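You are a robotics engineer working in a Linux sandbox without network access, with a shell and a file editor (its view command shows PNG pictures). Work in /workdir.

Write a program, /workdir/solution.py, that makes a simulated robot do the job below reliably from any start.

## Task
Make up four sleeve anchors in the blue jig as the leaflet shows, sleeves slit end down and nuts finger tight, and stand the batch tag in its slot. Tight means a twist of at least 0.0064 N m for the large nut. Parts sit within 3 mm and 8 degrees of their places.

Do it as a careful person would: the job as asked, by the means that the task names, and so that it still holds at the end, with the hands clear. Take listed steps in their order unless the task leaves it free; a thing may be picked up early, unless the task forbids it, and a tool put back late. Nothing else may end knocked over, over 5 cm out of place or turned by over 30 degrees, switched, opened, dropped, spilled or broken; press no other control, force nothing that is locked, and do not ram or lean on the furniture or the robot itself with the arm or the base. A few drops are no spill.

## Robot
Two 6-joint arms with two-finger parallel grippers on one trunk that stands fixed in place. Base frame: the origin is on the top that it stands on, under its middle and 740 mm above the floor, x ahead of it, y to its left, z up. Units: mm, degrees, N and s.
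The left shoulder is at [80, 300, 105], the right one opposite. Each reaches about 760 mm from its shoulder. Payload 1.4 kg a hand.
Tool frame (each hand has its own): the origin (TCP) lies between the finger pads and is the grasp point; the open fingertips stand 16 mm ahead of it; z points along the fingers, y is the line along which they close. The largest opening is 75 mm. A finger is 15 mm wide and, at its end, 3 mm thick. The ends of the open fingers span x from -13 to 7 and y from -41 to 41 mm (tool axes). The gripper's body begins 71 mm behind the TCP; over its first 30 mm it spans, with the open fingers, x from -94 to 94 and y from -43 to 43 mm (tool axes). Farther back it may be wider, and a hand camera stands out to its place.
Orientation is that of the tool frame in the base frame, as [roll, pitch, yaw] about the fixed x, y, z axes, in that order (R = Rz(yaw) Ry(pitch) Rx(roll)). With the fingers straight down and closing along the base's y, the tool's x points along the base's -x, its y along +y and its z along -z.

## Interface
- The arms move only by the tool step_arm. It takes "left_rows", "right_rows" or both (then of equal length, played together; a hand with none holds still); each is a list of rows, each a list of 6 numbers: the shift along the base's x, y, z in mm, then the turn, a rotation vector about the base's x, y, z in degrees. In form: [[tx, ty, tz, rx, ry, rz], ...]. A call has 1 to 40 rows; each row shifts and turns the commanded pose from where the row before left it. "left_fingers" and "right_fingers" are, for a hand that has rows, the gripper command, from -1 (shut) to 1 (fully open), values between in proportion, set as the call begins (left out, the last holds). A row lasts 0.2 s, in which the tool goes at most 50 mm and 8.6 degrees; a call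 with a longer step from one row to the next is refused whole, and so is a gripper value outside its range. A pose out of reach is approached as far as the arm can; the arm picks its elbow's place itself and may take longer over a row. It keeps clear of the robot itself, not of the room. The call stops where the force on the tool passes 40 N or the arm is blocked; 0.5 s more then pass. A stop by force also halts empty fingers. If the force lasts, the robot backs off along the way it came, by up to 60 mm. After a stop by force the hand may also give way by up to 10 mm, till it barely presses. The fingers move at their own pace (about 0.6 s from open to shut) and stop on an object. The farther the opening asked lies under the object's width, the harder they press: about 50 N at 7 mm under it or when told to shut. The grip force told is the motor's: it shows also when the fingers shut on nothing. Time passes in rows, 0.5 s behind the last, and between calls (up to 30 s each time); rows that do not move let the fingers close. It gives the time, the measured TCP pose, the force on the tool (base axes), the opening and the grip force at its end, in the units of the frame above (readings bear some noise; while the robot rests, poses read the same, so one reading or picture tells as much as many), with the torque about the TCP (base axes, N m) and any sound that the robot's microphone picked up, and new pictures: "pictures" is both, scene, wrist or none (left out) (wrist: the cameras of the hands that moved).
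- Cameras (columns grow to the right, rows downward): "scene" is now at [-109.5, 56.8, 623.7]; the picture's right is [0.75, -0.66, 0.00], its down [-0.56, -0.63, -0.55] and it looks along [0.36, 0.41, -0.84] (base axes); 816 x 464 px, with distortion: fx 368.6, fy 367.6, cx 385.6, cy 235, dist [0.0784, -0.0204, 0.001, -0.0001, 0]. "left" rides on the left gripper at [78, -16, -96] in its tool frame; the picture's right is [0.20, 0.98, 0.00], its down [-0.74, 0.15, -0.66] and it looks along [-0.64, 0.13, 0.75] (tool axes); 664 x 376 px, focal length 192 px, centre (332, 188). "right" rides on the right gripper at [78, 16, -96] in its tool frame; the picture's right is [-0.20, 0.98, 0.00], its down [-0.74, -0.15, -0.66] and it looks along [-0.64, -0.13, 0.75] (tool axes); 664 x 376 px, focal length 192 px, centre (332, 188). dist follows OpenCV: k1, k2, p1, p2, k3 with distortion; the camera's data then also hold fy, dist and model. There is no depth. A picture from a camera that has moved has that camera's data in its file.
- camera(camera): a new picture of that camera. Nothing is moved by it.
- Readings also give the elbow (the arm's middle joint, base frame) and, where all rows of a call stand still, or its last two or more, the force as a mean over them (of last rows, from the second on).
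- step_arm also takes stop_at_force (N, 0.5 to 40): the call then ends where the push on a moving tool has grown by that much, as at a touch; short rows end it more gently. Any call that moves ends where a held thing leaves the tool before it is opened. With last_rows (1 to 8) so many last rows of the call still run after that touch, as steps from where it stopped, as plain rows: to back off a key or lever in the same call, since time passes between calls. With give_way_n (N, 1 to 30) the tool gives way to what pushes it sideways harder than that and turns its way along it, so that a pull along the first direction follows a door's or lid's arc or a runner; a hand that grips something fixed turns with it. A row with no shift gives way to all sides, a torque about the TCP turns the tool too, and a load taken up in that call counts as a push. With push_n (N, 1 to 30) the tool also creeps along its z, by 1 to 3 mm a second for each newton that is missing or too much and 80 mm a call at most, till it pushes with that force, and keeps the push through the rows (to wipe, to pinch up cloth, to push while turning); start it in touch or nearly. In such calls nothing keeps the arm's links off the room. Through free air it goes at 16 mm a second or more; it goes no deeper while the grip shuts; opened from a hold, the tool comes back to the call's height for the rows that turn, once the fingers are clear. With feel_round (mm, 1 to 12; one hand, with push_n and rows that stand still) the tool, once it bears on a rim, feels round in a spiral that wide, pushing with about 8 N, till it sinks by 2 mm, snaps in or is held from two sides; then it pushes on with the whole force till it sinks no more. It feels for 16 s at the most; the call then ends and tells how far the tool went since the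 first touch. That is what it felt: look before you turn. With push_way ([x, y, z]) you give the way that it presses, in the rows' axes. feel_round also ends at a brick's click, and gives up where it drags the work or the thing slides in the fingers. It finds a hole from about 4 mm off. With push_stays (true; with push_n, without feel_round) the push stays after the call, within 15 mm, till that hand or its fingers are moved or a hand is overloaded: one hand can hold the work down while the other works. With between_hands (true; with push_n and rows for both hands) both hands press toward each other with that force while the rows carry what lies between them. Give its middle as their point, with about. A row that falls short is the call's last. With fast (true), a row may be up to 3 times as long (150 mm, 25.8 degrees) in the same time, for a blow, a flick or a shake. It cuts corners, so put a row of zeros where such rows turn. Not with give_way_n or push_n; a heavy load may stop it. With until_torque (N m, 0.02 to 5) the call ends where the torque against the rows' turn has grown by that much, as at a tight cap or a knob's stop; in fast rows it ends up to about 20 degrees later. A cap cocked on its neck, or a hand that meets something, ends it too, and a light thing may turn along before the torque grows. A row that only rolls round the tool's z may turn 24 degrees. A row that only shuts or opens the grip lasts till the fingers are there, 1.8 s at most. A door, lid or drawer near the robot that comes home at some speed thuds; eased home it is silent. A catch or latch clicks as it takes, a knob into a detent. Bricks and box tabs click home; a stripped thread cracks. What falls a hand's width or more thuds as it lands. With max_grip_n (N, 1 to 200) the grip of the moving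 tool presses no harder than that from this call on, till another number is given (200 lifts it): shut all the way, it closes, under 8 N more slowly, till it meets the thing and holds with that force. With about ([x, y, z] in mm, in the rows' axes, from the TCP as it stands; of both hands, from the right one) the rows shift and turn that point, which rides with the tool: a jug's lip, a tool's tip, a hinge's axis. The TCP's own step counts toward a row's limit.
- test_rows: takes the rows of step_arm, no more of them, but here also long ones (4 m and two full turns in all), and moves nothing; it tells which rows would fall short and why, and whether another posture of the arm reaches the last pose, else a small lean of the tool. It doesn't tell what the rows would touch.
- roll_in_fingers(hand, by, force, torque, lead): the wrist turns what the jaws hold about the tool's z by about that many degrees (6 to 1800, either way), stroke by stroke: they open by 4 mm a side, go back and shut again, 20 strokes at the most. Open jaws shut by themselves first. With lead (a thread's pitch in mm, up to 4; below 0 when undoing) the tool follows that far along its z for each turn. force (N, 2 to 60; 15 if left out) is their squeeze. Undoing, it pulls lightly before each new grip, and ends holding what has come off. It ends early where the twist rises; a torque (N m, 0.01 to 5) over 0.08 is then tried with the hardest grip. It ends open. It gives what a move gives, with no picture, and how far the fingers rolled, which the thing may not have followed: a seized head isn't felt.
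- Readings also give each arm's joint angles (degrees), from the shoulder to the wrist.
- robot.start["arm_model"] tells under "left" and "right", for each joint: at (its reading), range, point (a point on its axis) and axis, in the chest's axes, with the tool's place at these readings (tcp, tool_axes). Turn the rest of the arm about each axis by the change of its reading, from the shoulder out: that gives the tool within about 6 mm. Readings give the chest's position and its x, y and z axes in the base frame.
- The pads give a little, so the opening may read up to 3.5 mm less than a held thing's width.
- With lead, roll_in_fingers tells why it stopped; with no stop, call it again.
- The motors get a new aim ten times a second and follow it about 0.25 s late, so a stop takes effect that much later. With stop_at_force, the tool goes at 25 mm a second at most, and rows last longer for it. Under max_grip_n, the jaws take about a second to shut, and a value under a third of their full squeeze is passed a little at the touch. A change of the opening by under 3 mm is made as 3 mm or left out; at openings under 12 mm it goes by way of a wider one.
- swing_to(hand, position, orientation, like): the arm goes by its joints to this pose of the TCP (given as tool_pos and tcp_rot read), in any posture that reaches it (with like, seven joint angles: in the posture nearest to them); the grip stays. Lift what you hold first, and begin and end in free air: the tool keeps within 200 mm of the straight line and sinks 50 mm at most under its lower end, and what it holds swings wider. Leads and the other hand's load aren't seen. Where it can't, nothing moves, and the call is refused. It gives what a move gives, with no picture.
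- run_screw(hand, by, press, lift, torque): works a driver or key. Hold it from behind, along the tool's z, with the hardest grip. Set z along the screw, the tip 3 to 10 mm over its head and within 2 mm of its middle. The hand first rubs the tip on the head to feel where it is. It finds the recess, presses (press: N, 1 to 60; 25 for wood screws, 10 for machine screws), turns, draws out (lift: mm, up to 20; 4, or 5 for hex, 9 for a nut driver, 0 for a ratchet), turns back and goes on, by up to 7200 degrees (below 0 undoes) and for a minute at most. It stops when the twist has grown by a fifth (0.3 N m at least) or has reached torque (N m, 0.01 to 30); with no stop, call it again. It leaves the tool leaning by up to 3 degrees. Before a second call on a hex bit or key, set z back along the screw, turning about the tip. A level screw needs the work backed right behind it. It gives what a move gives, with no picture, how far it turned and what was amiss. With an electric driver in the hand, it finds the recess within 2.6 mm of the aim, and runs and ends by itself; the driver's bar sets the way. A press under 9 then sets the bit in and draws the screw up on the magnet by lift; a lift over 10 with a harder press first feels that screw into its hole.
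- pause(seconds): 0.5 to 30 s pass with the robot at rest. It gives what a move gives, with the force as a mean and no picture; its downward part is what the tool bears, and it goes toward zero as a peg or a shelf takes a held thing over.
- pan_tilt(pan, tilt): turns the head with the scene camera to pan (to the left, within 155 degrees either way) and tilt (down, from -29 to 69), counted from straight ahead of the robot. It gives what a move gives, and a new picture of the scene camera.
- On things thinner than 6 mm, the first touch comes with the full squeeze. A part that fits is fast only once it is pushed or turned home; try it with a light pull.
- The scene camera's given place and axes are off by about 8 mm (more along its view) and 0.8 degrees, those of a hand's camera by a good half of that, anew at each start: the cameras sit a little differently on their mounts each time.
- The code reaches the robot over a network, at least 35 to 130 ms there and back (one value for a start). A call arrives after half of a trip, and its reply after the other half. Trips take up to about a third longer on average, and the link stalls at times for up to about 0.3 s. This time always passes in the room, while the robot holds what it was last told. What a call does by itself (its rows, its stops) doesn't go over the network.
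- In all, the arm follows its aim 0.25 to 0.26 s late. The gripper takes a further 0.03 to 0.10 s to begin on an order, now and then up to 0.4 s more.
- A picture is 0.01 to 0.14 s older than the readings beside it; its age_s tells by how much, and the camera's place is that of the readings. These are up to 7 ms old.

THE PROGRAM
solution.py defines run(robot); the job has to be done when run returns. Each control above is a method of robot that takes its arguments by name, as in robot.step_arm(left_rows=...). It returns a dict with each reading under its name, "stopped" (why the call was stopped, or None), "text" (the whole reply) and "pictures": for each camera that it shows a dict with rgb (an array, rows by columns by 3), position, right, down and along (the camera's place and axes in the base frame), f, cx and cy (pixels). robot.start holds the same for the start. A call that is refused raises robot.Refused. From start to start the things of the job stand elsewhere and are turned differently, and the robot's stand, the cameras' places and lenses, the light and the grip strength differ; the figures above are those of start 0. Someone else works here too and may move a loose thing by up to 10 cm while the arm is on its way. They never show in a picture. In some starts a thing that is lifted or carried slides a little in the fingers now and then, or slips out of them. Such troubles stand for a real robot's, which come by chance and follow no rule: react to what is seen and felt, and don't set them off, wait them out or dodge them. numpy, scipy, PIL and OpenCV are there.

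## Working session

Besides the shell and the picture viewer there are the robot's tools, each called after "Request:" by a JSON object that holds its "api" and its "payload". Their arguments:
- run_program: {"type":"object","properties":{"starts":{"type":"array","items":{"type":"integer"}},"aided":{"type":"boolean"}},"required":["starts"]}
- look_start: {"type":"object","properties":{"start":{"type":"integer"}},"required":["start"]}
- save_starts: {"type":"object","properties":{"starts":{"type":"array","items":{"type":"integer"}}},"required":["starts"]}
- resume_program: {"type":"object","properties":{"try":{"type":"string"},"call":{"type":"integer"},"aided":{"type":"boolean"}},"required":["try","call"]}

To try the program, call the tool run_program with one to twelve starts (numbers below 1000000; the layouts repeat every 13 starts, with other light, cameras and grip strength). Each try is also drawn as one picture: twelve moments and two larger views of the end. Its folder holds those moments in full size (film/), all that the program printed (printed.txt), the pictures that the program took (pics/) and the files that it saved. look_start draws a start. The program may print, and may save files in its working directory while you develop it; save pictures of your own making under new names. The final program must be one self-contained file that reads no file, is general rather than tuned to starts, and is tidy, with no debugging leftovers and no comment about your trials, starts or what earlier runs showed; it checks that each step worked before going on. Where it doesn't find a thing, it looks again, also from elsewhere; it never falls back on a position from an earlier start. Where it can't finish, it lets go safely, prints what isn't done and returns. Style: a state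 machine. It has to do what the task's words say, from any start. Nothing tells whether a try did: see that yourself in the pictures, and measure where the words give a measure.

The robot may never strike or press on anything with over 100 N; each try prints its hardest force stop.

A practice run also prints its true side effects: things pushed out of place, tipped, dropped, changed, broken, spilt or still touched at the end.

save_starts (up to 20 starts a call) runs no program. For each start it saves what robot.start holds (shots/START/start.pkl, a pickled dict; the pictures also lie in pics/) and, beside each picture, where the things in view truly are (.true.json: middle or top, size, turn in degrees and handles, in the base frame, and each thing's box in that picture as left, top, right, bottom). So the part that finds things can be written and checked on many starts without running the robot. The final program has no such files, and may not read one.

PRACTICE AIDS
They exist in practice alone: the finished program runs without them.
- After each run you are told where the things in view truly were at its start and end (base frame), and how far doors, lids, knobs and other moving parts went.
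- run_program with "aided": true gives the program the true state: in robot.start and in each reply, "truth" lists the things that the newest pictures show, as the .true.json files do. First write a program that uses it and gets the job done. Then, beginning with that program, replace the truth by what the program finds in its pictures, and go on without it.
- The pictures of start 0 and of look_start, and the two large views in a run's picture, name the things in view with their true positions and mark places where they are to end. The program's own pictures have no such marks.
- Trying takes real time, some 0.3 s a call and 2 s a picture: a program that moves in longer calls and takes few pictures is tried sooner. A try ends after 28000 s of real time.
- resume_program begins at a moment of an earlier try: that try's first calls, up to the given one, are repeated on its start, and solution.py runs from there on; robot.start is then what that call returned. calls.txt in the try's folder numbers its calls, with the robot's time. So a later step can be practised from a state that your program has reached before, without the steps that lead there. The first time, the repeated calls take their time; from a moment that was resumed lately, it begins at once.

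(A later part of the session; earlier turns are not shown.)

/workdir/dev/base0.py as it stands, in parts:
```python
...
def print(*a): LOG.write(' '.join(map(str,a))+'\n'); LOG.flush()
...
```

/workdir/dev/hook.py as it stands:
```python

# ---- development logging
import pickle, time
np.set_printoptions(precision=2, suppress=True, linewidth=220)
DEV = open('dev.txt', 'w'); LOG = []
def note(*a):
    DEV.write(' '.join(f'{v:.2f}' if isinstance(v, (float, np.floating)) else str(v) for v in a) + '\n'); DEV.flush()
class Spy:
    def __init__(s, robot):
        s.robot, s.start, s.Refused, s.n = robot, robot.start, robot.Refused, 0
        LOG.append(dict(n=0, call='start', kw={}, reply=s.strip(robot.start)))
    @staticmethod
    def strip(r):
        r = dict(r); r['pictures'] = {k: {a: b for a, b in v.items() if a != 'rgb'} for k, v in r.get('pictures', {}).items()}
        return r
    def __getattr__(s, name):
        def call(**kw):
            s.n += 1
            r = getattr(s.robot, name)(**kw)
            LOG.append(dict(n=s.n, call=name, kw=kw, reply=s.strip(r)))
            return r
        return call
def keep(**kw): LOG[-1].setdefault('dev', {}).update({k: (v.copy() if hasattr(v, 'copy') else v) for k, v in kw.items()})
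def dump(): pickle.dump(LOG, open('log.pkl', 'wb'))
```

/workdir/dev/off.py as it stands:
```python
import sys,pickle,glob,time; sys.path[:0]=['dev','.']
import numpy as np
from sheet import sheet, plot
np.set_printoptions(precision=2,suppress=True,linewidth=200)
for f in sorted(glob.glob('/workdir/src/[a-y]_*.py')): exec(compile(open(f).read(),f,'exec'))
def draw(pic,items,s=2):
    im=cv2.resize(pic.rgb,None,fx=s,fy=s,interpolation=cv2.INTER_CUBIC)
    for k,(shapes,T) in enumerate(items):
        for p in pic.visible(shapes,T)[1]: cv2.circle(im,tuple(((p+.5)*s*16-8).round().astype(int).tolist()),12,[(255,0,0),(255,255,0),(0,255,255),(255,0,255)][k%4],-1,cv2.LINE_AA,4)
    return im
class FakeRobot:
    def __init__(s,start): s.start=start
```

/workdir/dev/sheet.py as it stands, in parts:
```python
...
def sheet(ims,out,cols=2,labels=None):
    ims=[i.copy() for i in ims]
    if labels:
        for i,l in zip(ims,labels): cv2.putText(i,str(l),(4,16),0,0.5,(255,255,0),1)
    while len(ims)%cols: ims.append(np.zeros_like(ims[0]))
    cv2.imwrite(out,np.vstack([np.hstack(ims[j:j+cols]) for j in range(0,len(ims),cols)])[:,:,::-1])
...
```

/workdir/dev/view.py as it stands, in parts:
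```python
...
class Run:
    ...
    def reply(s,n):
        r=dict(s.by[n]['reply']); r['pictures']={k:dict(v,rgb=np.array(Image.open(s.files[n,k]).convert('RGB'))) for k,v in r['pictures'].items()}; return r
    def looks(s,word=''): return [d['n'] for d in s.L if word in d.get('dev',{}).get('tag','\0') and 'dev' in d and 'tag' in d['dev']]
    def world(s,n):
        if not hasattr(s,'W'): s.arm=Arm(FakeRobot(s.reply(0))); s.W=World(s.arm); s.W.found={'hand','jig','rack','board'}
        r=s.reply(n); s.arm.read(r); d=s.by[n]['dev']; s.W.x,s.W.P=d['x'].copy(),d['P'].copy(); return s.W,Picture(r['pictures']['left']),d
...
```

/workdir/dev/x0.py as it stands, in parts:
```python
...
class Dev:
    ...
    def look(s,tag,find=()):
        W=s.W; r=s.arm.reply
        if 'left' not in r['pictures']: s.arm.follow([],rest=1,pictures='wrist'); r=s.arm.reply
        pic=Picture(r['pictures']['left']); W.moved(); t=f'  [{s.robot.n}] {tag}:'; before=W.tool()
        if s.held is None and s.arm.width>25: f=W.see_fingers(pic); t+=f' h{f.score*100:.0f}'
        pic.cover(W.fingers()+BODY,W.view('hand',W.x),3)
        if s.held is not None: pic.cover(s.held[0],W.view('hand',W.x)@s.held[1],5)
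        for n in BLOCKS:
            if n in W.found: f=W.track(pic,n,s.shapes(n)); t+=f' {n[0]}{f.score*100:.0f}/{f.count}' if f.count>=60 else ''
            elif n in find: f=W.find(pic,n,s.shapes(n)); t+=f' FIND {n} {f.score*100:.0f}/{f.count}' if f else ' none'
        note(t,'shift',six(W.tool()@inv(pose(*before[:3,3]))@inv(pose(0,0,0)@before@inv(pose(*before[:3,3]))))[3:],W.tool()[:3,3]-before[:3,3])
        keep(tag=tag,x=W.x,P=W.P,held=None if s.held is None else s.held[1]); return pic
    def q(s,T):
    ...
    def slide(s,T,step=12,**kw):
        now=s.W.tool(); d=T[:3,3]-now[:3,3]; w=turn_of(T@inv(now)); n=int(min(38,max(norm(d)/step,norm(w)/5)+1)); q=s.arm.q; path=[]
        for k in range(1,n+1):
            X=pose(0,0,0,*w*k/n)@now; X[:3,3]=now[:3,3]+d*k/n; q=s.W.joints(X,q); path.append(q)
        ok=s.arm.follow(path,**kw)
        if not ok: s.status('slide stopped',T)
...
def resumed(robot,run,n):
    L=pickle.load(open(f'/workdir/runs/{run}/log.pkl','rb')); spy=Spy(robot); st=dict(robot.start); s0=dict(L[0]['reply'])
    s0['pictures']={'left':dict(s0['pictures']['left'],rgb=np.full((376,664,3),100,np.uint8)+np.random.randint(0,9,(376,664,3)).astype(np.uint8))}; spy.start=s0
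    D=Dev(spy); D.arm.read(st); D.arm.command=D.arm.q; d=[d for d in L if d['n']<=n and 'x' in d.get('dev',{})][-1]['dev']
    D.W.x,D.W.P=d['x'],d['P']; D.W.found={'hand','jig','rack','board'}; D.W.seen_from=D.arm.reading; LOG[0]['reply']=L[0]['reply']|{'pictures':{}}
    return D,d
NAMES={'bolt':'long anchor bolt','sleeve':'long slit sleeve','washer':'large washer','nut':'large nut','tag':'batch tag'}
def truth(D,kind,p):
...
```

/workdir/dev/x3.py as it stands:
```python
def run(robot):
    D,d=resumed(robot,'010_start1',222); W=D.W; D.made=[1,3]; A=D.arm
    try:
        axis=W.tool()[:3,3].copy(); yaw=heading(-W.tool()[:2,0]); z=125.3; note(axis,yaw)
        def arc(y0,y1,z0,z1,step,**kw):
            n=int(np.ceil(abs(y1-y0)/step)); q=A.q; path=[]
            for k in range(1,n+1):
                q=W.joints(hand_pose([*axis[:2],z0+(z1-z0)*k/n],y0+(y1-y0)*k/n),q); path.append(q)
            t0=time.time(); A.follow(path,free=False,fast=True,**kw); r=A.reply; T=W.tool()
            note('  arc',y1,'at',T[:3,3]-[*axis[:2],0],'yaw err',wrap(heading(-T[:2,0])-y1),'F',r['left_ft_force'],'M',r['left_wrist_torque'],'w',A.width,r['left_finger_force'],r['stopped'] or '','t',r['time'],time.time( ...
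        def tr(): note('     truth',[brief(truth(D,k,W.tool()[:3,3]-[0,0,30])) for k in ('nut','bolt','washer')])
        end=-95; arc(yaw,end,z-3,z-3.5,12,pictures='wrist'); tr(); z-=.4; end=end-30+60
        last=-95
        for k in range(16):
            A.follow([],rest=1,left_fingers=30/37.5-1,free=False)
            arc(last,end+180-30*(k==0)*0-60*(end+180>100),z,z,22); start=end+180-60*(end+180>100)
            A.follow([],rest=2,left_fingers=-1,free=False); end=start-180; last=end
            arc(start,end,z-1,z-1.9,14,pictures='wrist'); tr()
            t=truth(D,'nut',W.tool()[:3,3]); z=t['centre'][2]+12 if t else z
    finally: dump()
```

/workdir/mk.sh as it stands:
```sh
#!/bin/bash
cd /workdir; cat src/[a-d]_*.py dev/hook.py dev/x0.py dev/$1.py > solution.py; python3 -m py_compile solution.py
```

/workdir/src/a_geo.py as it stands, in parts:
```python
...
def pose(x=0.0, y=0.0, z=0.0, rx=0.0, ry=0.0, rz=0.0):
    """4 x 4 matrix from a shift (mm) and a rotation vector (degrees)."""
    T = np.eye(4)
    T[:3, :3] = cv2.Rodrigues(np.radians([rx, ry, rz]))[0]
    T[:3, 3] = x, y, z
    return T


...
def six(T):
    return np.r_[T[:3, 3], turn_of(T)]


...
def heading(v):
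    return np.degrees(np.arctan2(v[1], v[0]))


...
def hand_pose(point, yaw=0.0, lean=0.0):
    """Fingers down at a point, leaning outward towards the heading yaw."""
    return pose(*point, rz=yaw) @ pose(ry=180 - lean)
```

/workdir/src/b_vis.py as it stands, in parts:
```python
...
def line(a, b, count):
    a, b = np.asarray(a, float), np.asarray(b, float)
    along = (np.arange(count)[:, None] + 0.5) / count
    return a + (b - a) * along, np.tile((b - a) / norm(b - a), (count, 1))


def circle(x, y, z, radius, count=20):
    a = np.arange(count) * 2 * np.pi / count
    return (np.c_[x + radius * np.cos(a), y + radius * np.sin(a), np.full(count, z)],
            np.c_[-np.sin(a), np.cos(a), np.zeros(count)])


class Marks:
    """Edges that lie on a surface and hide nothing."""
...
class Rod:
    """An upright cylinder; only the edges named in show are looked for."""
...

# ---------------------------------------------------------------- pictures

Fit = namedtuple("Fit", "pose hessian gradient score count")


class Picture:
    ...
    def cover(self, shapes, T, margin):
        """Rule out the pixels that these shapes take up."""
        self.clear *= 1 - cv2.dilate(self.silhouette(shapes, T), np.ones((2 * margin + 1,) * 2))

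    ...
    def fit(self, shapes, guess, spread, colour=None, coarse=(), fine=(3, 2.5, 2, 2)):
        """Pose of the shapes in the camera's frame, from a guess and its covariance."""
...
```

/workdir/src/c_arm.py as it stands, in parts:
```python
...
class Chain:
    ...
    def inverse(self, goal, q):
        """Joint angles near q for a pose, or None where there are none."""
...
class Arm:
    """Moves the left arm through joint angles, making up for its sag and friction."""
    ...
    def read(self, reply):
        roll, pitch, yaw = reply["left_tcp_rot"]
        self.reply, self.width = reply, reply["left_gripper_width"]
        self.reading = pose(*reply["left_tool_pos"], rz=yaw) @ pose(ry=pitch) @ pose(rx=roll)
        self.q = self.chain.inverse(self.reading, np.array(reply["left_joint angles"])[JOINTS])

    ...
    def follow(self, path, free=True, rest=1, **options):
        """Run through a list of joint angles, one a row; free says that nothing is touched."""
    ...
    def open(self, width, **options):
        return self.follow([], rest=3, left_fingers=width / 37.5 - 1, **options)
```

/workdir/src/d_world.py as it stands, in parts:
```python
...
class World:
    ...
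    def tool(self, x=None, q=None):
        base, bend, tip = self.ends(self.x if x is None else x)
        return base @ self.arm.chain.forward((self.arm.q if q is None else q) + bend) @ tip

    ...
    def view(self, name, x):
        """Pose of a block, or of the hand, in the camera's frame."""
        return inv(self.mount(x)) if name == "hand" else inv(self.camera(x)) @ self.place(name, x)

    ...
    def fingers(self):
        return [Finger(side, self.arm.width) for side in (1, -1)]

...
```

```bash
cd /workdir; python3 - <<'E'
s=open('dev/x0.py').read()
s=s.replace("    return D,d\n","""    T=Arm(spy).reading
    for e in L[1:n+1]:
        for r in e['kw'].get('left_rows',[]):
            p=T[:3,3]+r[:3]; T=pose(0,0,0,*r[3:])@T; T[:3,3]=p
    D.arm.command=D.ch.inverse(T,D.arm.q); D.arm.sag=np.array([0,-.2,-.1,0,0,0]); note('lag',D.arm.command-D.arm.q)
    if 'command' in d: D.arm.command,D.arm.sag=d['command'],d['sag']
    return D,d
""").replace("keep(tag=tag,x=W.x,","keep(tag=tag,command=s.arm.command,sag=s.arm.sag,x=W.x,")
open('dev/x0.py','w').write(s)
s=open('dev/x3.py').read()
s=s[:s.index("        end=-95;")]+'''        arc(yaw,-95,z-2,z-2.5,12,pictures='wrist'); tr(); z-=.3; last=-95
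        for k in range(16):
            A.follow([],rest=0+1,left_fingers=28/37.5-1,free=False)
            start=-95-30+180; end=start-180
            arc(last,start,z+.5,z+.5,24)
            A.follow([],rest=1,left_fingers=-1,max_grip_n=20,free=False); last=end
            arc(start,end,z-.5,z-1.4,18,pictures='wrist' if k%2==0 or k>10 else None) if k%2==0 or k>10 else arc(start,end,z-.5,z-1.4,18)
            z=max(z-.875,114.6)
            if 'truth' in A.reply and A.reply['pictures']: tr()
    finally: dump()
'''
open('dev/x3.py','w').write(s)
E
./mk.sh x3
```

```text
(no output)
```

Request:
{"api": "resume_program", "payload": {"try": "010_start1", "call": 222, "aided": true}}

```text
start 1: the program ran to its end; ended at 492 s after 65 calls; force stops 0; side effects: batch washer is still touched; batch nut is still touched; picture: runs/013_start1/film.png
truly, at the start (base frame, mm): long anchor bolt middle [330.0, 58.0, 58.0], turned 115.0 degrees; long slit sleeve middle [355.0, 3.0, 46.0], turned 125.0 degrees; large washer middle [356.0, 565.0, 24.0], turned 93.0 degrees; long anchor bolt middle [280.0, 34.0, 58.0], turned 115.0 degrees; long slit sleeve middle [305.0, -20.0, 46.0], turned 90.0 degrees; large washer middle [300.0, 562.0, 24.0], turned 93.0 degrees; long anchor bolt middle [229.0, 11.0, 58.0], turned 115.0 degrees; long slit sleeve middle [254.0, -44.0, 46.0], turned 150.0 degrees; large washer middle [244.0, 560.0, 24.0], turned 93.0 degrees; long anchor bolt middle [178.0, -12.0, 58.0], turned 115.0 degrees; long slit sleeve middle [203.0, -67.0, 46.0], turned 115.0 degrees; large washer middle [188.0, 557.0, 24.0], turned 93.0 degrees; batch tag middle [129.0, 582.0, 42.0], turned 93.0 degrees; large nut middle [353.0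, 621.0, 19.0], turned 93.0 degrees; large nut middle [297.0, 618.0, 19.0], turned 106.0 degrees; large nut middle [241.0, 615.0, 19.0], turned 119.0 degrees
truly, at the end (base frame, mm): long anchor bolt middle [331.0, 58.0, 58.0], turned 114.0 degrees; long slit sleeve middle [355.0, 3.0, 46.0], turned 124.0 degrees; long anchor bolt middle [280.0, 34.0, 58.0], turned 114.0 degrees; long slit sleeve middle [304.0, -20.0, 46.0], turned 90.0 degrees; long anchor bolt middle [215.0, 394.0, 58.0], turned -121.0 degrees; long slit sleeve middle [215.0, 394.0, 57.0], turned -85.0 degrees; large washer middle [215.0, 394.0, 96.0], turned 68.0 degrees; long anchor bolt middle [215.0, 282.0, 58.0], turned -38.0 degrees; long slit sleeve middle [215.0, 282.0, 57.0], turned -44.0 degrees; large washer middle [215.0, 283.0, 96.0], turned 141.0 degrees; batch tag middle [129.0, 581.0, 42.0], turned 93.0 degrees; large nut middle [214.0, 282.0, 103.0], turned -35.0 degrees; red box middle [215.0, -280.0, 21.0], turned -176.0 degrees; counter tray right front ear middle [307.0, -474.0, 2.0], turned to 0.0 degrees (shut 90.0, open 0.0); counter tray right inner wall middle [215.0, -406.0, 2.0], turned to 0.0 degrees (shut 90.0, open 0.0); counter tray right wall top middle [215.0, -438.0, 2.0], turned to 0.0 degrees (shut 90.0, open 0.0)
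truly, parts that move: counter tray right front ear turns from 90 (shut) to 0 (open) degrees: 0 at the start, 0 to 0 on the way, 0 at the end; counter tray right inner wall turns from 90 (shut) to 0 (open) degrees: 0 at the start, 0 to 0 on the way, 0 at the end; counter tray right wall top turns from 90 (shut) to 0 (open) degrees: 0 at the start, 0 to 0 on the way, 0 at the end
```

```bash
cd /workdir; cat $(ls -d runs/* | tail -1)/dev.txt | grep -v "arc 55" | cut -c1-170
```

```text
lag [-0.55 -0.08  2.36 -1.72 -0.29 -0.3 ]
[217.14 278.08 125.97] -7.95
  arc -95 at [  0.35  -1.2  125.95] yaw err -0.03 F [0.8, 0.3, 4.9] M [-0.04, 0.09, 0.04] w 20.70 50.30  t 368.20 3.88 False []
     truth [([215.0, 282.0, 112.0], -34.0, 1), ([215.0, 282.0, 58.0], -150.0, 1), ([214.0, 282.0, 96.0], 12.0, 1)]
  arc -125 at [ -0.6   -0.14 125.67] yaw err -0.02 F [0.2, -0.7, 2.9] M [-0.01, 0.03, 0.03] w 18.60 19.90  t 375.50 5.54 False []
     truth [([214.0, 282.0, 112.0], 145.0, 1), ([215.0, 282.0, 58.0], -150.0, 1), ([214.0, 282.0, 96.0], 11.0, 2)]
  arc -125 at [ -0.6    0.45 124.15] yaw err 0.28 F [1.2, -0.6, 3.0] M [0.05, 0.03, 0.0] w 18.60 19.40  t 383.00 5.33 False []
  arc -125 at [ -0.48  -0.72 124.09] yaw err -0.03 F [-0.3, -1.6, 2.9] M [0.01, 0.02, -0.01] w 18.60 20.80  t 390.70 5.07 False []
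     truth [([214.0, 282.0, 110.0], 146.0, 1), ([215.0, 282.0, 58.0], -152.0, 1), ([214.0, 283.0, 96.0], 9.0, 1)]
  arc -125 at [ -0.49  -1.03 122.97] yaw err 0.28 F [0.9, -1.2, 1.7] M [0.04, 0.03, 0.03] w 18.60 19.90  t 398.60 5.66 False []
  arc -125 at [ -0.45  -0.09 121.91] yaw err -0.23 F [0.2, -1.6, 3.5] M [-0.02, 0.06, 0.04] w 18.60 20.70  t 406.30 6.37 False []
     truth [([214.0, 282.0, 108.0], 145.0, 1), ([215.0, 282.0, 58.0], -153.0, 1), ([214.0, 283.0, 96.0], 8.0, 1)]
  arc -125 at [ -0.34  -0.78 120.21] yaw err -0.13 F [0.0, -0.8, 1.4] M [0.02, 0.01, 0.02] w 18.60 19.60  t 414.10 5.53 False []
  arc -125 at [ -0.95  -0.9  121.09] yaw err -0.12 F [-0.2, -2.2, 1.8] M [0.01, -0.01, 0.05] w 18.60 19.80  t 421.90 6.48 False []
     truth [([214.0, 282.0, 106.0], 145.0, 1), ([215.0, 282.0, 58.0], -164.0, 1), ([214.0, 283.0, 96.0], -2.0, 1)]
  arc -125 at [ -1.04  -0.19 119.69] yaw err 0.18 F [0.2, -1.1, 2.1] M [-0.01, 0.08, 0.03] w 18.60 19.80  t 429.80 5.50 False []
  arc -125 at [ -0.57  -0.89 118.47] yaw err -0.02 F [0.8, 1.1, 2.9] M [-0.01, 0.05, 0.03] w 18.60 19.80  t 437.70 6.40 False []
     truth [([214.0, 282.0, 105.0], 146.0, 1), ([215.0, 282.0, 58.0], -165.0, 1), ([214.0, 283.0, 96.0], -2.0, 1)]
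  arc -125 at [ -0.43  -0.59 118.06] yaw err 0.29 F [0.7, -0.9, 3.7] M [-0.04, 0.07, 0.02] w 18.60 20.10  t 445.50 5.66 False []
  arc -125 at [  0.01  -0.15 116.1 ] yaw err -0.12 F [0.3, -1.6, 1.9] M [-0.02, 0.03, 0.01] w 18.60 20.30  t 453.00 6.69 False []
     truth [([214.0, 282.0, 103.0], 145.0, 1), ([215.0, 282.0, 58.0], 142.0, 1), ([214.0, 282.0, 96.0], -75.0, 0)]
  arc -125 at [  0.15  -1.48 116.06] yaw err 0.28 F [0.0, -0.9, 1.7] M [-0.05, 0.05, 0.02] w 18.60 19.60  t 460.70 6.97 False []
     truth [([215.0, 282.0, 103.0], -34.0, 0), ([215.0, 282.0, 58.0], -38.0, 0), ([216.0, 282.0, 96.0], 110.0, 0)]
  arc -125 at [  0.52  -0.55 116.21] yaw err 0.08 F [0.3, 0.0, 4.4] M [0.0, 0.1, 0.0] w 18.60 20.50  t 468.60 7.17 False []
     truth [([215.0, 282.0, 103.0], 145.0, 0), ([215.0, 282.0, 58.0], 142.0, 0), ([215.0, 282.0, 96.0], -69.0, 0)]
  arc -125 at [ -0.76  -1.69 116.46] yaw err 0.68 F [-0.1, 0.5, 1.5] M [-0.05, 0.07, 0.03] w 18.60 19.20  t 476.40 10.61 False []
     truth [([214.0, 283.0, 103.0], -34.0, 1), ([215.0, 282.0, 58.0], -37.0, 1), ([215.0, 283.0, 96.0], 115.0, 1)]
  arc -125 at [ -1.25  -1.47 116.29] yaw err 0.28 F [0.8, -1.0, 3.5] M [-0.02, 0.11, 0.06] w 18.50 19.00  t 484.30 8.11 False []
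     truth [([214.0, 283.0, 103.0], 146.0, 1), ([215.0, 282.0, 58.0], 142.0, 1), ([215.0, 283.0, 96.0], -47.0, 1)]
  arc -125 at [ -0.14  -0.67 115.98] yaw err -0.02 F [0.2, -2.1, 2.9] M [-0.02, 0.05, 0.03] w 18.60 19.60  t 492.00 8.75 False []
     truth [([214.0, 282.0, 103.0], -35.0, 1), ([215.0, 282.0, 58.0], -38.0, 1), ([215.0, 283.0, 96.0], 141.0, 0)]
```

```bash
cd /workdir; tail -2 runs/013_start1/calls.txt; python3 - <<'E'
s=open('dev/x3.py').read()
s=s.replace("D,d=resumed(robot,'010_start1',222);","D,d=resumed(robot,'010_start1',222); D.arm.command=D.arm.q+np.array([0,-.2,.6,-.4,0,-.3]);").replace("axis=W.tool()[:3,3].copy();","axis=np.array([217.14,278.08,0]);")
s=s[:s.index("        arc(yaw,-95")]+'''        def mean():
            M=[];F=[]
            for _ in range(6): r=D.robot.step_arm(left_rows=[[0]*6]); M.append(r['left_wrist_torque'][2]); F.append(r['left_mean force'][2])
            A.read(r); note('   mean Mz',round(np.mean(M),3),round(np.std(M),3),'Fz',np.mean(F))
        last=yaw; z=117
        for press,grip in ((None,0),(0,1),(5,1),(10,1),(18,1),(0,1)):
            A.follow([],rest=1,left_fingers=28/37.5-1,free=False)
            arc(last,-5,z,z,24); D.slide(hand_pose([*axis[:2],z+2],-5)); D.slide(hand_pose([*axis[:2],z],-5)); note('press',press)
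            if grip: A.follow([],rest=2,left_fingers=-1,max_grip_n=200,free=False); arc(-5,-6,z-press,z-press,10)
            else: press=0
            arc(-6,-35,z-press,z-press,6); mean(); arc(-35,-65,z-press,z-press,6,pictures='wrist'); tr(); mean(); arc(-65,-65.1,z,z,6); last=-65
        A.follow([],rest=1,left_fingers=0,free=False); D.slide(pose(z=25)@W.tool(),pictures='wrist'); tr()
    finally: dump()
'''
open('dev/x4.py','w').write(s)
E
./mk.sh x4
```

```text
286 489.2 s step_arm
287 492.0 s step_arm
```

Request:
{"api": "resume_program", "payload": {"try": "013_start1", "call": 287, "aided": true}}

```text
start 1: the program ran to its end; ended at 621 s after 126 calls; force stops 0; side effects: none; picture: runs/014_start1/film.png
truly, at the start (base frame, mm): long anchor bolt middle [330.0, 58.0, 58.0], turned 115.0 degrees; long slit sleeve middle [355.0, 3.0, 46.0], turned 125.0 degrees; large washer middle [356.0, 565.0, 24.0], turned 93.0 degrees; long anchor bolt middle [280.0, 34.0, 58.0], turned 115.0 degrees; long slit sleeve middle [305.0, -20.0, 46.0], turned 90.0 degrees; large washer middle [300.0, 562.0, 24.0], turned 93.0 degrees; long anchor bolt middle [229.0, 11.0, 58.0], turned 115.0 degrees; long slit sleeve middle [254.0, -44.0, 46.0], turned 150.0 degrees; large washer middle [244.0, 560.0, 24.0], turned 93.0 degrees; long anchor bolt middle [178.0, -12.0, 58.0], turned 115.0 degrees; long slit sleeve middle [203.0, -67.0, 46.0], turned 115.0 degrees; large washer middle [188.0, 557.0, 24.0], turned 93.0 degrees; batch tag middle [129.0, 582.0, 42.0], turned 93.0 degrees; large nut middle [353.0, 621.0, 19.0], turned 93.0 degrees; large nut middle [297.0, 618.0, 19.0], turned 106.0 degrees; large nut middle [241.0, 615.0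, 19.0], turned 119.0 degrees
truly, at the end (base frame, mm): long anchor bolt middle [331.0, 58.0, 58.0], turned 114.0 degrees; long slit sleeve middle [355.0, 3.0, 46.0], turned 124.0 degrees; large washer middle [356.0, 565.0, 24.0], turned 93.0 degrees; long anchor bolt middle [280.0, 34.0, 58.0], turned 114.0 degrees; long slit sleeve middle [304.0, -20.0, 46.0], turned 90.0 degrees; large washer middle [300.0, 562.0, 24.0], turned 93.0 degrees; long anchor bolt middle [215.0, 394.0, 58.0], turned -121.0 degrees; long slit sleeve middle [215.0, 394.0, 57.0], turned -85.0 degrees; large washer middle [215.0, 394.0, 96.0], turned 68.0 degrees; long anchor bolt middle [215.0, 282.0, 58.0], turned 22.0 degrees; long slit sleeve middle [215.0, 282.0, 57.0], turned 40.0 degrees; large washer middle [215.0, 282.0, 96.0], turned -134.0 degrees; large nut middle [241.0, 615.0, 19.0], turned 119.0 degrees; large nut middle [215.0, 282.0, 103.0], turned 25.0 degrees; red box middle [215.0, -280.0, 21.0], turned -176.0 degrees; counter tray right front ear middle [307.0, -474.0, 2.0], turned to 0.0 degrees (shut 90.0, open 0.0)
truly, parts that move: counter tray right front ear turns from 90 (shut) to 0 (open) degrees: 0 at the start, 0 to 0 on the way, 0 at the end; counter tray right inner wall turns from 90 (shut) to 0 (open) degrees: 0 at the start, 0 to 0 on the way, 0 at the end
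```

```bash
cd /workdir; cat $(ls -d runs/* | tail -1)/dev.txt | grep -v -E "arc -5 |arc -65.1|arc -6 " | cut -c1-140
```

```text
lag [-15.62  13.24  -8.02  -4.84   0.14 101.71]
[217.14 278.08   0.  ] -125.02
press None
  arc -35 at [  0.23  -0.86 116.83] yaw err -0.24 F [2.8, -0.2, 0.9] M [0.02, -0.06, 0.03] w 28.60 0.00  t 499.30 1.28 False []
   mean Mz 0.03 0.03 Fz 0.83
  arc -65 at [  0.42  -0.97 116.9 ] yaw err -0.54 F [1.7, 0.3, 1.3] M [-0.01, -0.01, 0.01] w 28.60 0.10  t 506.10 1.79 False []
     truth [([215.0, 282.0, 103.0], -35.0, 0), ([215.0, 282.0, 58.0], -38.0, 0), ([215.0, 282.0, 96.0], 141.0, 0)]
   mean Mz -0.00 0.02 Fz 0.82
press 0
  arc -35 at [  0.59  -0.96 117.77] yaw err -0.35 F [2.4, -0.5, 1.6] M [0.01, -0.05, 0.04] w 18.10 50.90  t 520.50 3.46 False []
   mean Mz 0.03 0.01 Fz 1.67
  arc -65 at [  0.87  -0.94 117.84] yaw err -0.14 F [1.9, 1.1, 0.3] M [0.01, 0.01, 0.0] w 18.20 51.20  t 527.20 4.62 False []
     truth [([215.0, 282.0, 103.0], -95.0, 0), ([215.0, 282.0, 58.0], -98.0, 0), ([216.0, 282.0, 96.0], 82.0, 0)]
   mean Mz 0.02 0.03 Fz 1.62
press 5
  arc -35 at [  0.03  -0.63 117.11] yaw err 0.35 F [0.4, 1.2, 5.4] M [-0.07, 0.0, 0.05] w 18.20 50.30  t 541.90 3.95 False []
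   mean Mz 0.06 0.03 Fz 7.00
  arc -65 at [ -0.28  -0.65 117.46] yaw err 0.04 F [2.2, -0.6, 6.7] M [-0.13, 0.04, 0.03] w 18.20 51.40  t 548.70 4.38 False []
     truth [([214.0, 282.0, 103.0], -155.0, 1), ([214.0, 282.0, 58.0], -158.0, 1), ([215.0, 282.0, 96.0], 23.0, 0)]
   mean Mz 0.03 0.02 Fz 7.11
press 10
  arc -35 at [  0.29  -1.24 117.54] yaw err 0.44 F [0.2, 0.4, 10.7] M [-0.13, -0.01, 0.06] w 18.20 51.30  t 563.20 4.11 False []
   mean Mz 0.04 0.02 Fz 10.96
  arc -65 at [ -0.42  -1.14 117.53] yaw err 0.12 F [0.9, -1.6, 12.9] M [-0.19, 0.06, 0.08] w 18.20 50.80  t 569.90 4.41 False []
     truth [([214.0, 282.0, 103.0], 145.0, 1), ([214.0, 282.0, 58.0], 142.0, 1), ([214.0, 283.0, 96.0], -25.0, 1)]
   mean Mz 0.06 0.02 Fz 12.43
press 18
  arc -35 at [ -0.76  -1.03 116.89] yaw err 0.33 F [1.9, -0.3, 19.1] M [-0.14, 0.01, 0.11] w 18.10 51.30  t 584.50 4.20 False []
   mean Mz 0.07 0.02 Fz 19.27
  arc -65 at [ -0.29  -0.71 116.87] yaw err 0.51 F [-0.7, -1.8, 18.8] M [-0.27, 0.03, 0.07] w 18.20 50.90  t 591.30 4.92 False []
     truth [([214.0, 282.0, 103.0], 86.0, 1), ([214.0, 282.0, 58.0], 83.0, 1), ([215.0, 282.0, 96.0], -74.0, 1)]
   mean Mz 0.05 0.03 Fz 18.95
press 0
  arc -35 at [  0.76  -1.48 118.67] yaw err -0.25 F [2.5, 0.6, 2.3] M [-0.04, 0.01, 0.03] w 18.20 51.30  t 605.80 3.92 False []
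   mean Mz 0.05 0.03 Fz 2.99
  arc -65 at [  0.18  -1.12 118.47] yaw err -0.04 F [1.4, -0.3, 2.4] M [-0.04, -0.01, 0.02] w 18.20 51.20  t 612.60 4.98 False []
     truth [([215.0, 282.0, 103.0], 26.0, 0), ([215.0, 282.0, 58.0], 22.0, 0), ([215.0, 282.0, 96.0], -134.0, 1)]
   mean Mz 0.05 0.01 Fz 3.01
     truth [([215.0, 282.0, 103.0], 25.0, 0), None, ([215.0, 282.0, 96.0], -134.0, 0)]
```

```bash
cd /workdir; cat > dev/t11.py <<'E'
exec(open('dev/view.py').read().split("if __name__")[0])
R=Run('010'); ims=[]
M={'bolt':[Rod(0,0,8,0,1,'bottom'),Rod(0,0,5,16,52,'sides'),Rod(0,0,6,52,99,'top sides bottom')],'sleeve':[Rod(0,0,8,0,76,'top sides bottom')]}
for n in R.looks('bolt near')[:2]+R.looks('bolt high')[:1]+R.looks('bolt seated')[:1]+R.looks('sleeve near')[:1]+R.looks('sleeve high')[:1]+R.looks('sleeve hover')[:1]+R.looks('sleeve seated')[:1]:
    W,pic,d=R.world(n); T=W.view('hand',W.x)@d['held']; k=d['tag'].split()[0]; s=5
    ims.append(draw(pic,[(M[k],T)],s)[80*s:280*s,305*s:345*s+0]); 
sheet(ims,'tmp/a.png',8)
E
python3 dev/t11.py
```

```text
(no output)
```

View /workdir/tmp/a.png

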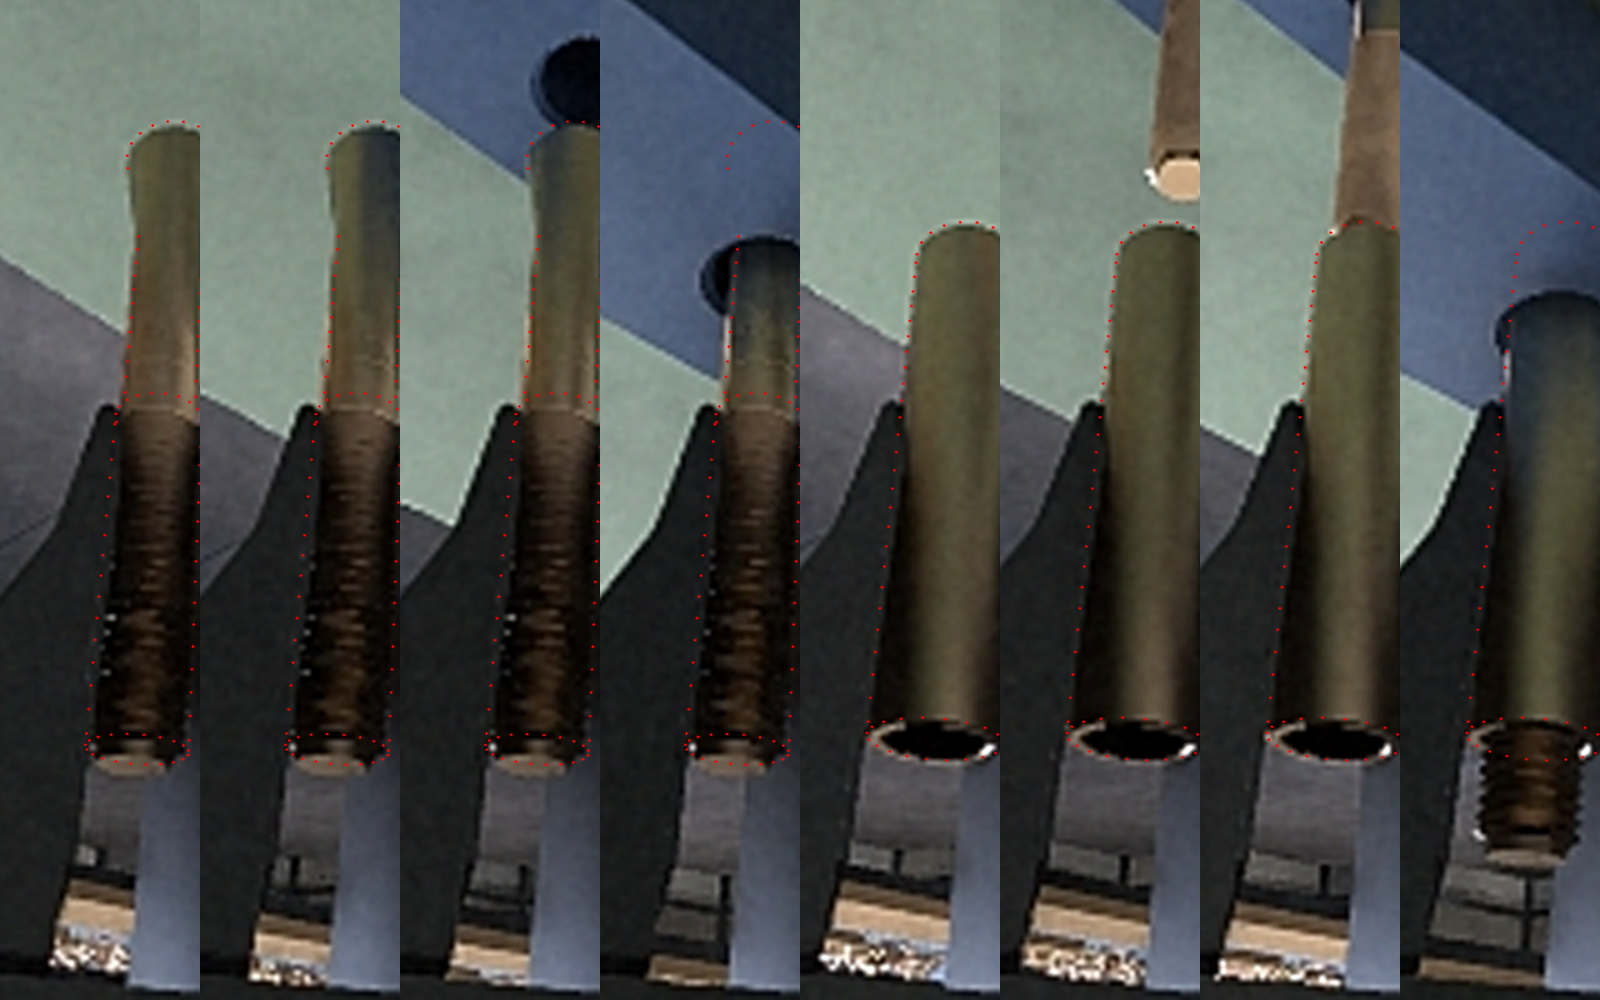

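```bash
cd /workdir; python3 - <<'E'
s=open('src/b_vis.py').read()
s=s.replace('''

# ---------------------------------------------------------------- pictures
''','''

class Hexagon(Rod):
    """A nut's body, with two flats facing along yaw + 90 degrees."""

    def __init__(self, x, y, flats, bottom, top, yaw):
        super().__init__(x, y, flats / 2, bottom, top)
        a = np.radians(yaw + 60 * np.arange(7))
        low, high = (np.c_[x + flats / 3 ** 0.5 * np.cos(a), y + flats / 3 ** 0.5 * np.sin(a), np.full(7, z)]
                     for z in (bottom + 0.5, top - 0.5))
        self.corners = np.vstack([low, high])
        self.fixed = [line(a, b, 4) for k in range(6)
                      for a, b in ((low[k], low[k + 1]), (high[k], high[k + 1]), (low[k], high[k]))]

    def edges(self, eye):
        return self.fixed


# ---------------------------------------------------------------- pictures
''')
open('src/b_vis.py','w').write(s)
E
cat > dev/t12.py <<'E'
exec(open('dev/view.py').read().split("if __name__")[0])
R=Run('010'); R0=Run('009')
G=dict(cone=7.8,shank=5.2,sh=55,thread=5.9,tip=4.4,sleeve=8,bore=6.4,wo=12,wi=6.5,wt=2.5,flats=19,ni=6,no=9.3)
def shapes(k,g,x=0,y=0,z=0,yaw=90):
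    g=type('o',(),g)
    if k=='bolt': return [Rod(x,y,g.cone,z,z+1.5,'bottom'),Rod(x,y,g.shank,z+18,z+g.sh,'sides'),Rod(x,y,g.thread,z+g.sh,z+98.5,'sides bottom'),Marks(circle(x,y,z+100,g.tip,14))]
    if k=='sleeve': return [Rod(x,y,g.sleeve,z,z+76,'top sides bottom'),Marks(circle(x,y,z+76,g.bore))]
    if k=='washer': return [Rod(x,y,g.wo,z,z+g.wt,'top bottom'),Marks(circle(x,y,z+g.wt,g.wi))]
    if k=='nut': return [Hexagon(x,y,g.flats,z,z+10,yaw),Marks(circle(x,y,z+10,g.ni))]
data={}
for k in ('bolt','sleeve','washer','nut'):
    data[k]=[]
    for r in (R,R0):
      for n in r.looks(k+' near')+r.looks(k+' high')+r.looks(k+' lifted'):
        if r is R0 and n>40: continue
        W,pic,d=r.world(n); H=W.view('hand',W.x); pic.cover(W.fingers(),H,1); T=H@d['held']
        yaw=heading((inv(d['held'])[:3,:3]@[1,0,0]))+30
        data[k].append((pic,T,yaw,n))
S=np.diag([.7,.7,.7,.7,.7,2])**2
def ev(k,g):
    F=[pic.fit(shapes(k,g,yaw=yaw),T,S,fine=(2.5,2,1.5)) for pic,T,yaw,n in data[k]]
    return np.mean([f.score for f in F]),F
for k,ps in (('bolt',['cone','shank','sh','thread','tip']),('sleeve',['sleeve','bore']),('washer',['wo','wi','wt']),('nut',['flats','ni'])):
    for p in ps:
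        vs=G[p]+np.linspace(-1,1,11)*(3 if p=='sh' else .8); sc=[ev(k,{**G,p:v})[0] for v in vs]; G[p]=vs[np.argmax(sc)]; print(k,p,round(G[p],2),np.round(sc,2))
    for (pic,T,yaw,n),f in zip(data[k],ev(k,G)[1]): print('    ',n,round(f.score,2),f.count,inv(T)[:3,:3]@T[:3,:3]@six(inv(T)@f.pose)[:3],six(inv(T)@f.pose)[3:])
s=9; ims=[]
for k in ('washer','nut'):
    for j in (0,1,3):
        pic,T,yaw,n=data[k][j]; f=ev(k,G)[1][j]; ims.append(draw(pic,[(shapes(k,G,yaw=yaw),f.pose)],s)[152*s:200*s,308*s:366*s])
sheet(ims,'tmp/a.png',3)
E
python3 dev/t12.py
```

```text
bolt cone 7.32 [0.72 0.72 0.72 0.72 0.72 0.7  0.68 0.65 0.62 0.58 0.56]
bolt shank 5.36 [0.44 0.47 0.53 0.59 0.66 0.72 0.76 0.76 0.74 0.68 0.6 ]
bolt sh 54.4 [0.72 0.73 0.76 0.79 0.79 0.76 0.75 0.73 0.73 0.74 0.73]
bolt thread 6.06 [0.72 0.74 0.75 0.77 0.78 0.79 0.8  0.79 0.78 0.77 0.76]
bolt tip 4.08 [0.8  0.8  0.8  0.8  0.8  0.8  0.8  0.8  0.79 0.79 0.79]
     21 0.88 39 [ 0.07 -0.07  0.2 ] [ 0.12 -0.05  0.  ]
     22 0.89 39 [ 0.11 -0.11  0.2 ] [0.09 0.11 0.  ]
     56 0.78 38 [-0.09  0.11  0.03] [-0.06 -0.14 -0.  ]
     57 0.85 38 [-0.06  0.1   0.03] [-0.02 -0.12 -0.  ]
     23 0.81 39 [0.1  0.05 0.08] [0.1 0.1 0. ]
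     58 0.75 38 [-0.02  0.15  0.02] [ 0.03 -0.09  0.  ]
     20 0.73 38 [ 0.02  0.15 -0.02] [-0.06 -0.05  0.  ]
     55 0.77 38 [-0.11  0.13  0.03] [-0.07 -0.05 -0.  ]
     17 0.8 59 [ 0.04  0.12 -0.22] [ 0.04  0.04 -0.  ]
     14 0.71 59 [0.11 0.02 0.03] [-0.06  0.07  0.  ]
sleeve sleeve 7.84 [0.59 0.66 0.75 0.82 0.86 0.86 0.81 0.7  0.6  0.51 0.43]
sleeve bore 7.2 [0.86 0.86 0.87 0.87 0.86 0.86 0.86 0.87 0.88 0.89 0.89]
     86 0.94 41 [ 0.03 -0.25  0.05] [-0.08 -0.02  0.  ]
     120 0.83 40 [ 0.02 -0.29  0.14] [0.01 0.07 0.  ]
     87 0.93 42 [ 0.14 -0.23  0.05] [-0.08  0.01 -0.  ]
     121 0.8 40 [-0.01 -0.35  0.17] [ 0.03 -0.01 -0.  ]
     85 0.96 42 [ 0.06 -0.21  0.12] [-0.09 -0.03  0.  ]
     119 0.9 40 [-0.04 -0.22  0.25] [-0.04  0.06 -0.  ]
washer wo 11.84 [0.71 0.77 0.81 0.83 0.85 0.83 0.8  0.75 0.7  0.66 0.64]
washer wi 6.66 [0.55 0.58 0.63 0.71 0.78 0.85 0.87 0.84 0.77 0.69 0.62]
washer wt 2.34 [0.79 0.82 0.84 0.86 0.87 0.87 0.86 0.84 0.82 0.8  0.76]
     149 0.88 34 [-0.26 -0.24 -0.26] [ 0.1  -0.04 -0.  ]
     176 0.85 37 [0.05 0.23 0.2 ] [-0.02  0.01 -0.  ]
     150 0.88 34 [-0.25 -0.22 -0.23] [ 0.1  -0.04  0.  ]
     177 0.89 36 [0.07 0.23 0.25] [ 0.01  0.   -0.  ]
     148 0.82 34 [-0.26 -0.19 -0.26] [ 0.03 -0.01 -0.  ]
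     175 0.9 36 [0.13 0.2  0.29] [0.03 0.01 0.  ]
nut flats 18.68 [0.64 0.66 0.68 0.69 0.69 0.67 0.66 0.63 0.6  0.59 0.57]
nut ni 6.48 [0.56 0.57 0.58 0.6  0.65 0.69 0.73 0.76 0.76 0.75 0.72]
     209 0.8 54 [-0.15  0.05 -0.02] [-0.03 -0.02 -0.02]
     240 0.76 54 [0.07 0.19 0.1 ] [-0.    0.02 -0.1 ]
     210 0.83 54 [-0.14  0.04 -0.02] [-0.02  0.    0.04]
     241 0.71 54 [-0.01  0.18  0.12] [ 0.    0.05 -0.31]
     208 0.7 54 [-0.14  0.02 -0.01] [-0.02  0.02 -0.14]
     239 0.77 54 [0.03 0.2  0.16] [0.02 0.   0.23]
```

View /workdir/tmp/a.png

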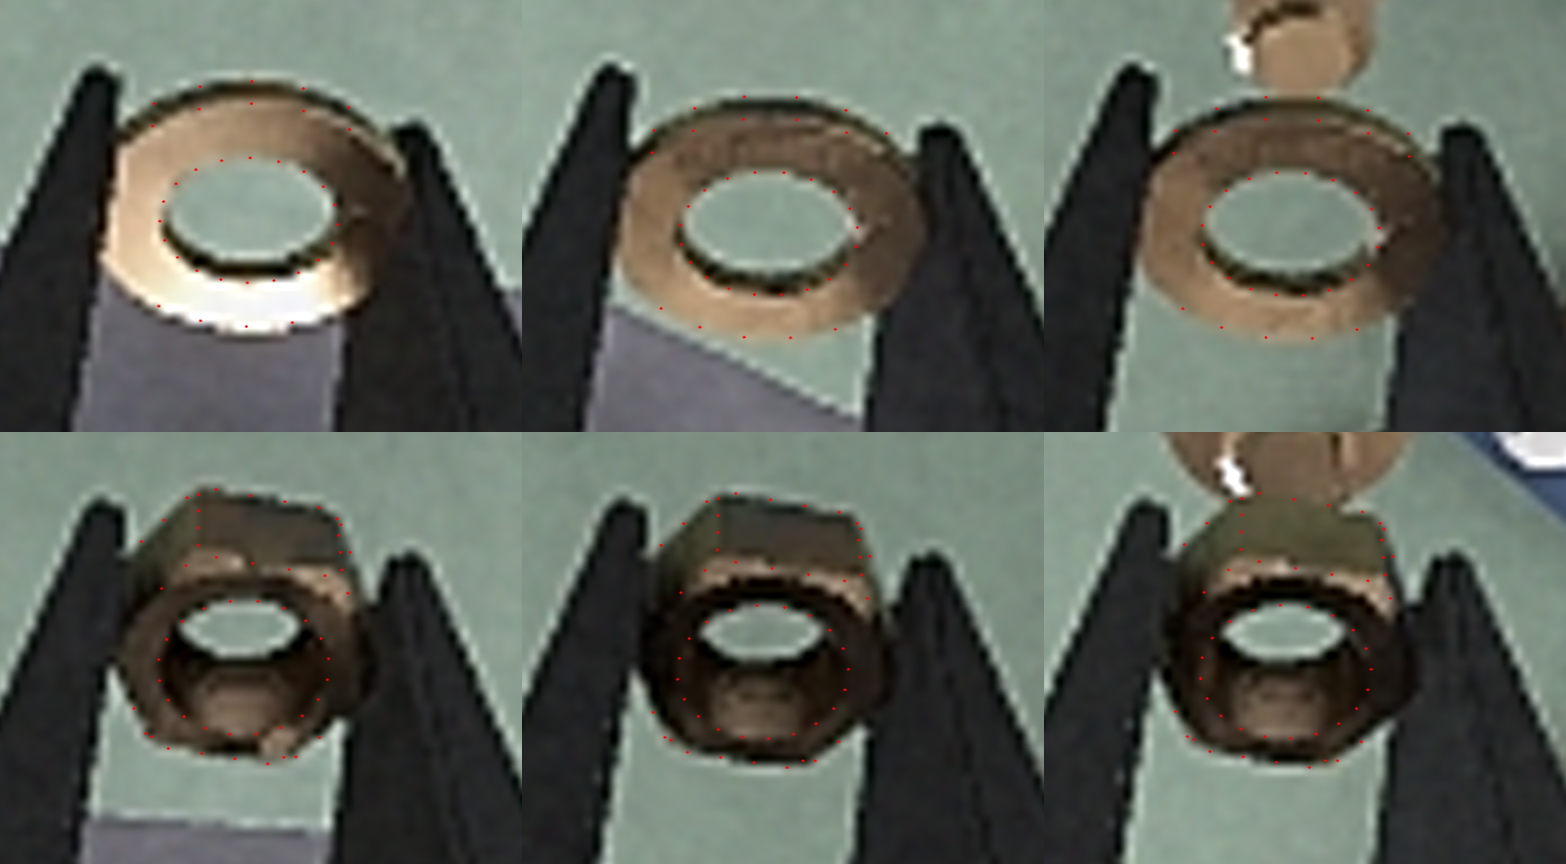

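```bash
cd /workdir; cat > dev/t13.py <<'E'
exec(open('dev/view.py').read().split("if __name__")[0])
def series(name):
    R=Run(name); arm=Arm(FakeRobot(R.L[0]['reply'])); T=arm.reading.copy(); C=[arm.q];Q=[arm.q];N=[0];F=[0]
    for e in R.L[1:]:
        if e['call']=='test_rows': continue
        if e['call']!='step_arm' or 'reach' in e['reply']['text'] or e['reply']['stopped']: break
        for r in e['kw']['left_rows']:
            p=T[:3,3]+r[:3]; T=pose(0,0,0,*r[3:])@T; T[:3,3]=p
        arm.read(e['reply']); C.append(arm.chain.inverse(T,arm.q)); Q.append(arm.q); N.append(len(e['kw']['left_rows'])); F.append(e['reply']['left_ft_force'][2])
    return map(np.array,(C,Q,N,F))
if __name__=='__main__':
  C,Q,N,F=series(sys.argv[1]); lag=C-Q; dq=np.diff(Q,axis=0); dc=np.diff(C,axis=0); ok=(abs(F[1:])<3)&(abs(F[:-1])<3)
  ims=[]
  for j in range(6):
    im=np.full((400,520,3),255,np.uint8); cv2.line(im,(260,0),(260,400),(200,200,200)); 
    for y in (-.5,0,.5): cv2.line(im,(0,int(200-y*200)),(520,int(200-y*200)),(200,200,200))
    for k in np.flatnonzero(ok):
        x=np.sign(dq[k,j])*min(abs(dq[k,j]),.8+.15*np.log10(1+abs(dq[k,j]))); cv2.circle(im,(int(260+x*230),int(200-lag[k+1,j]*200)),2,(255,0,0) if N[k+1]<=1 else (0,0,255),-1)
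    ims.append(im)
  sheet(ims,'tmp/a.png',3,[f'J{j+1}' for j in range(6)])
E
python3 dev/t13.py 010
```

```text
(no output)
```

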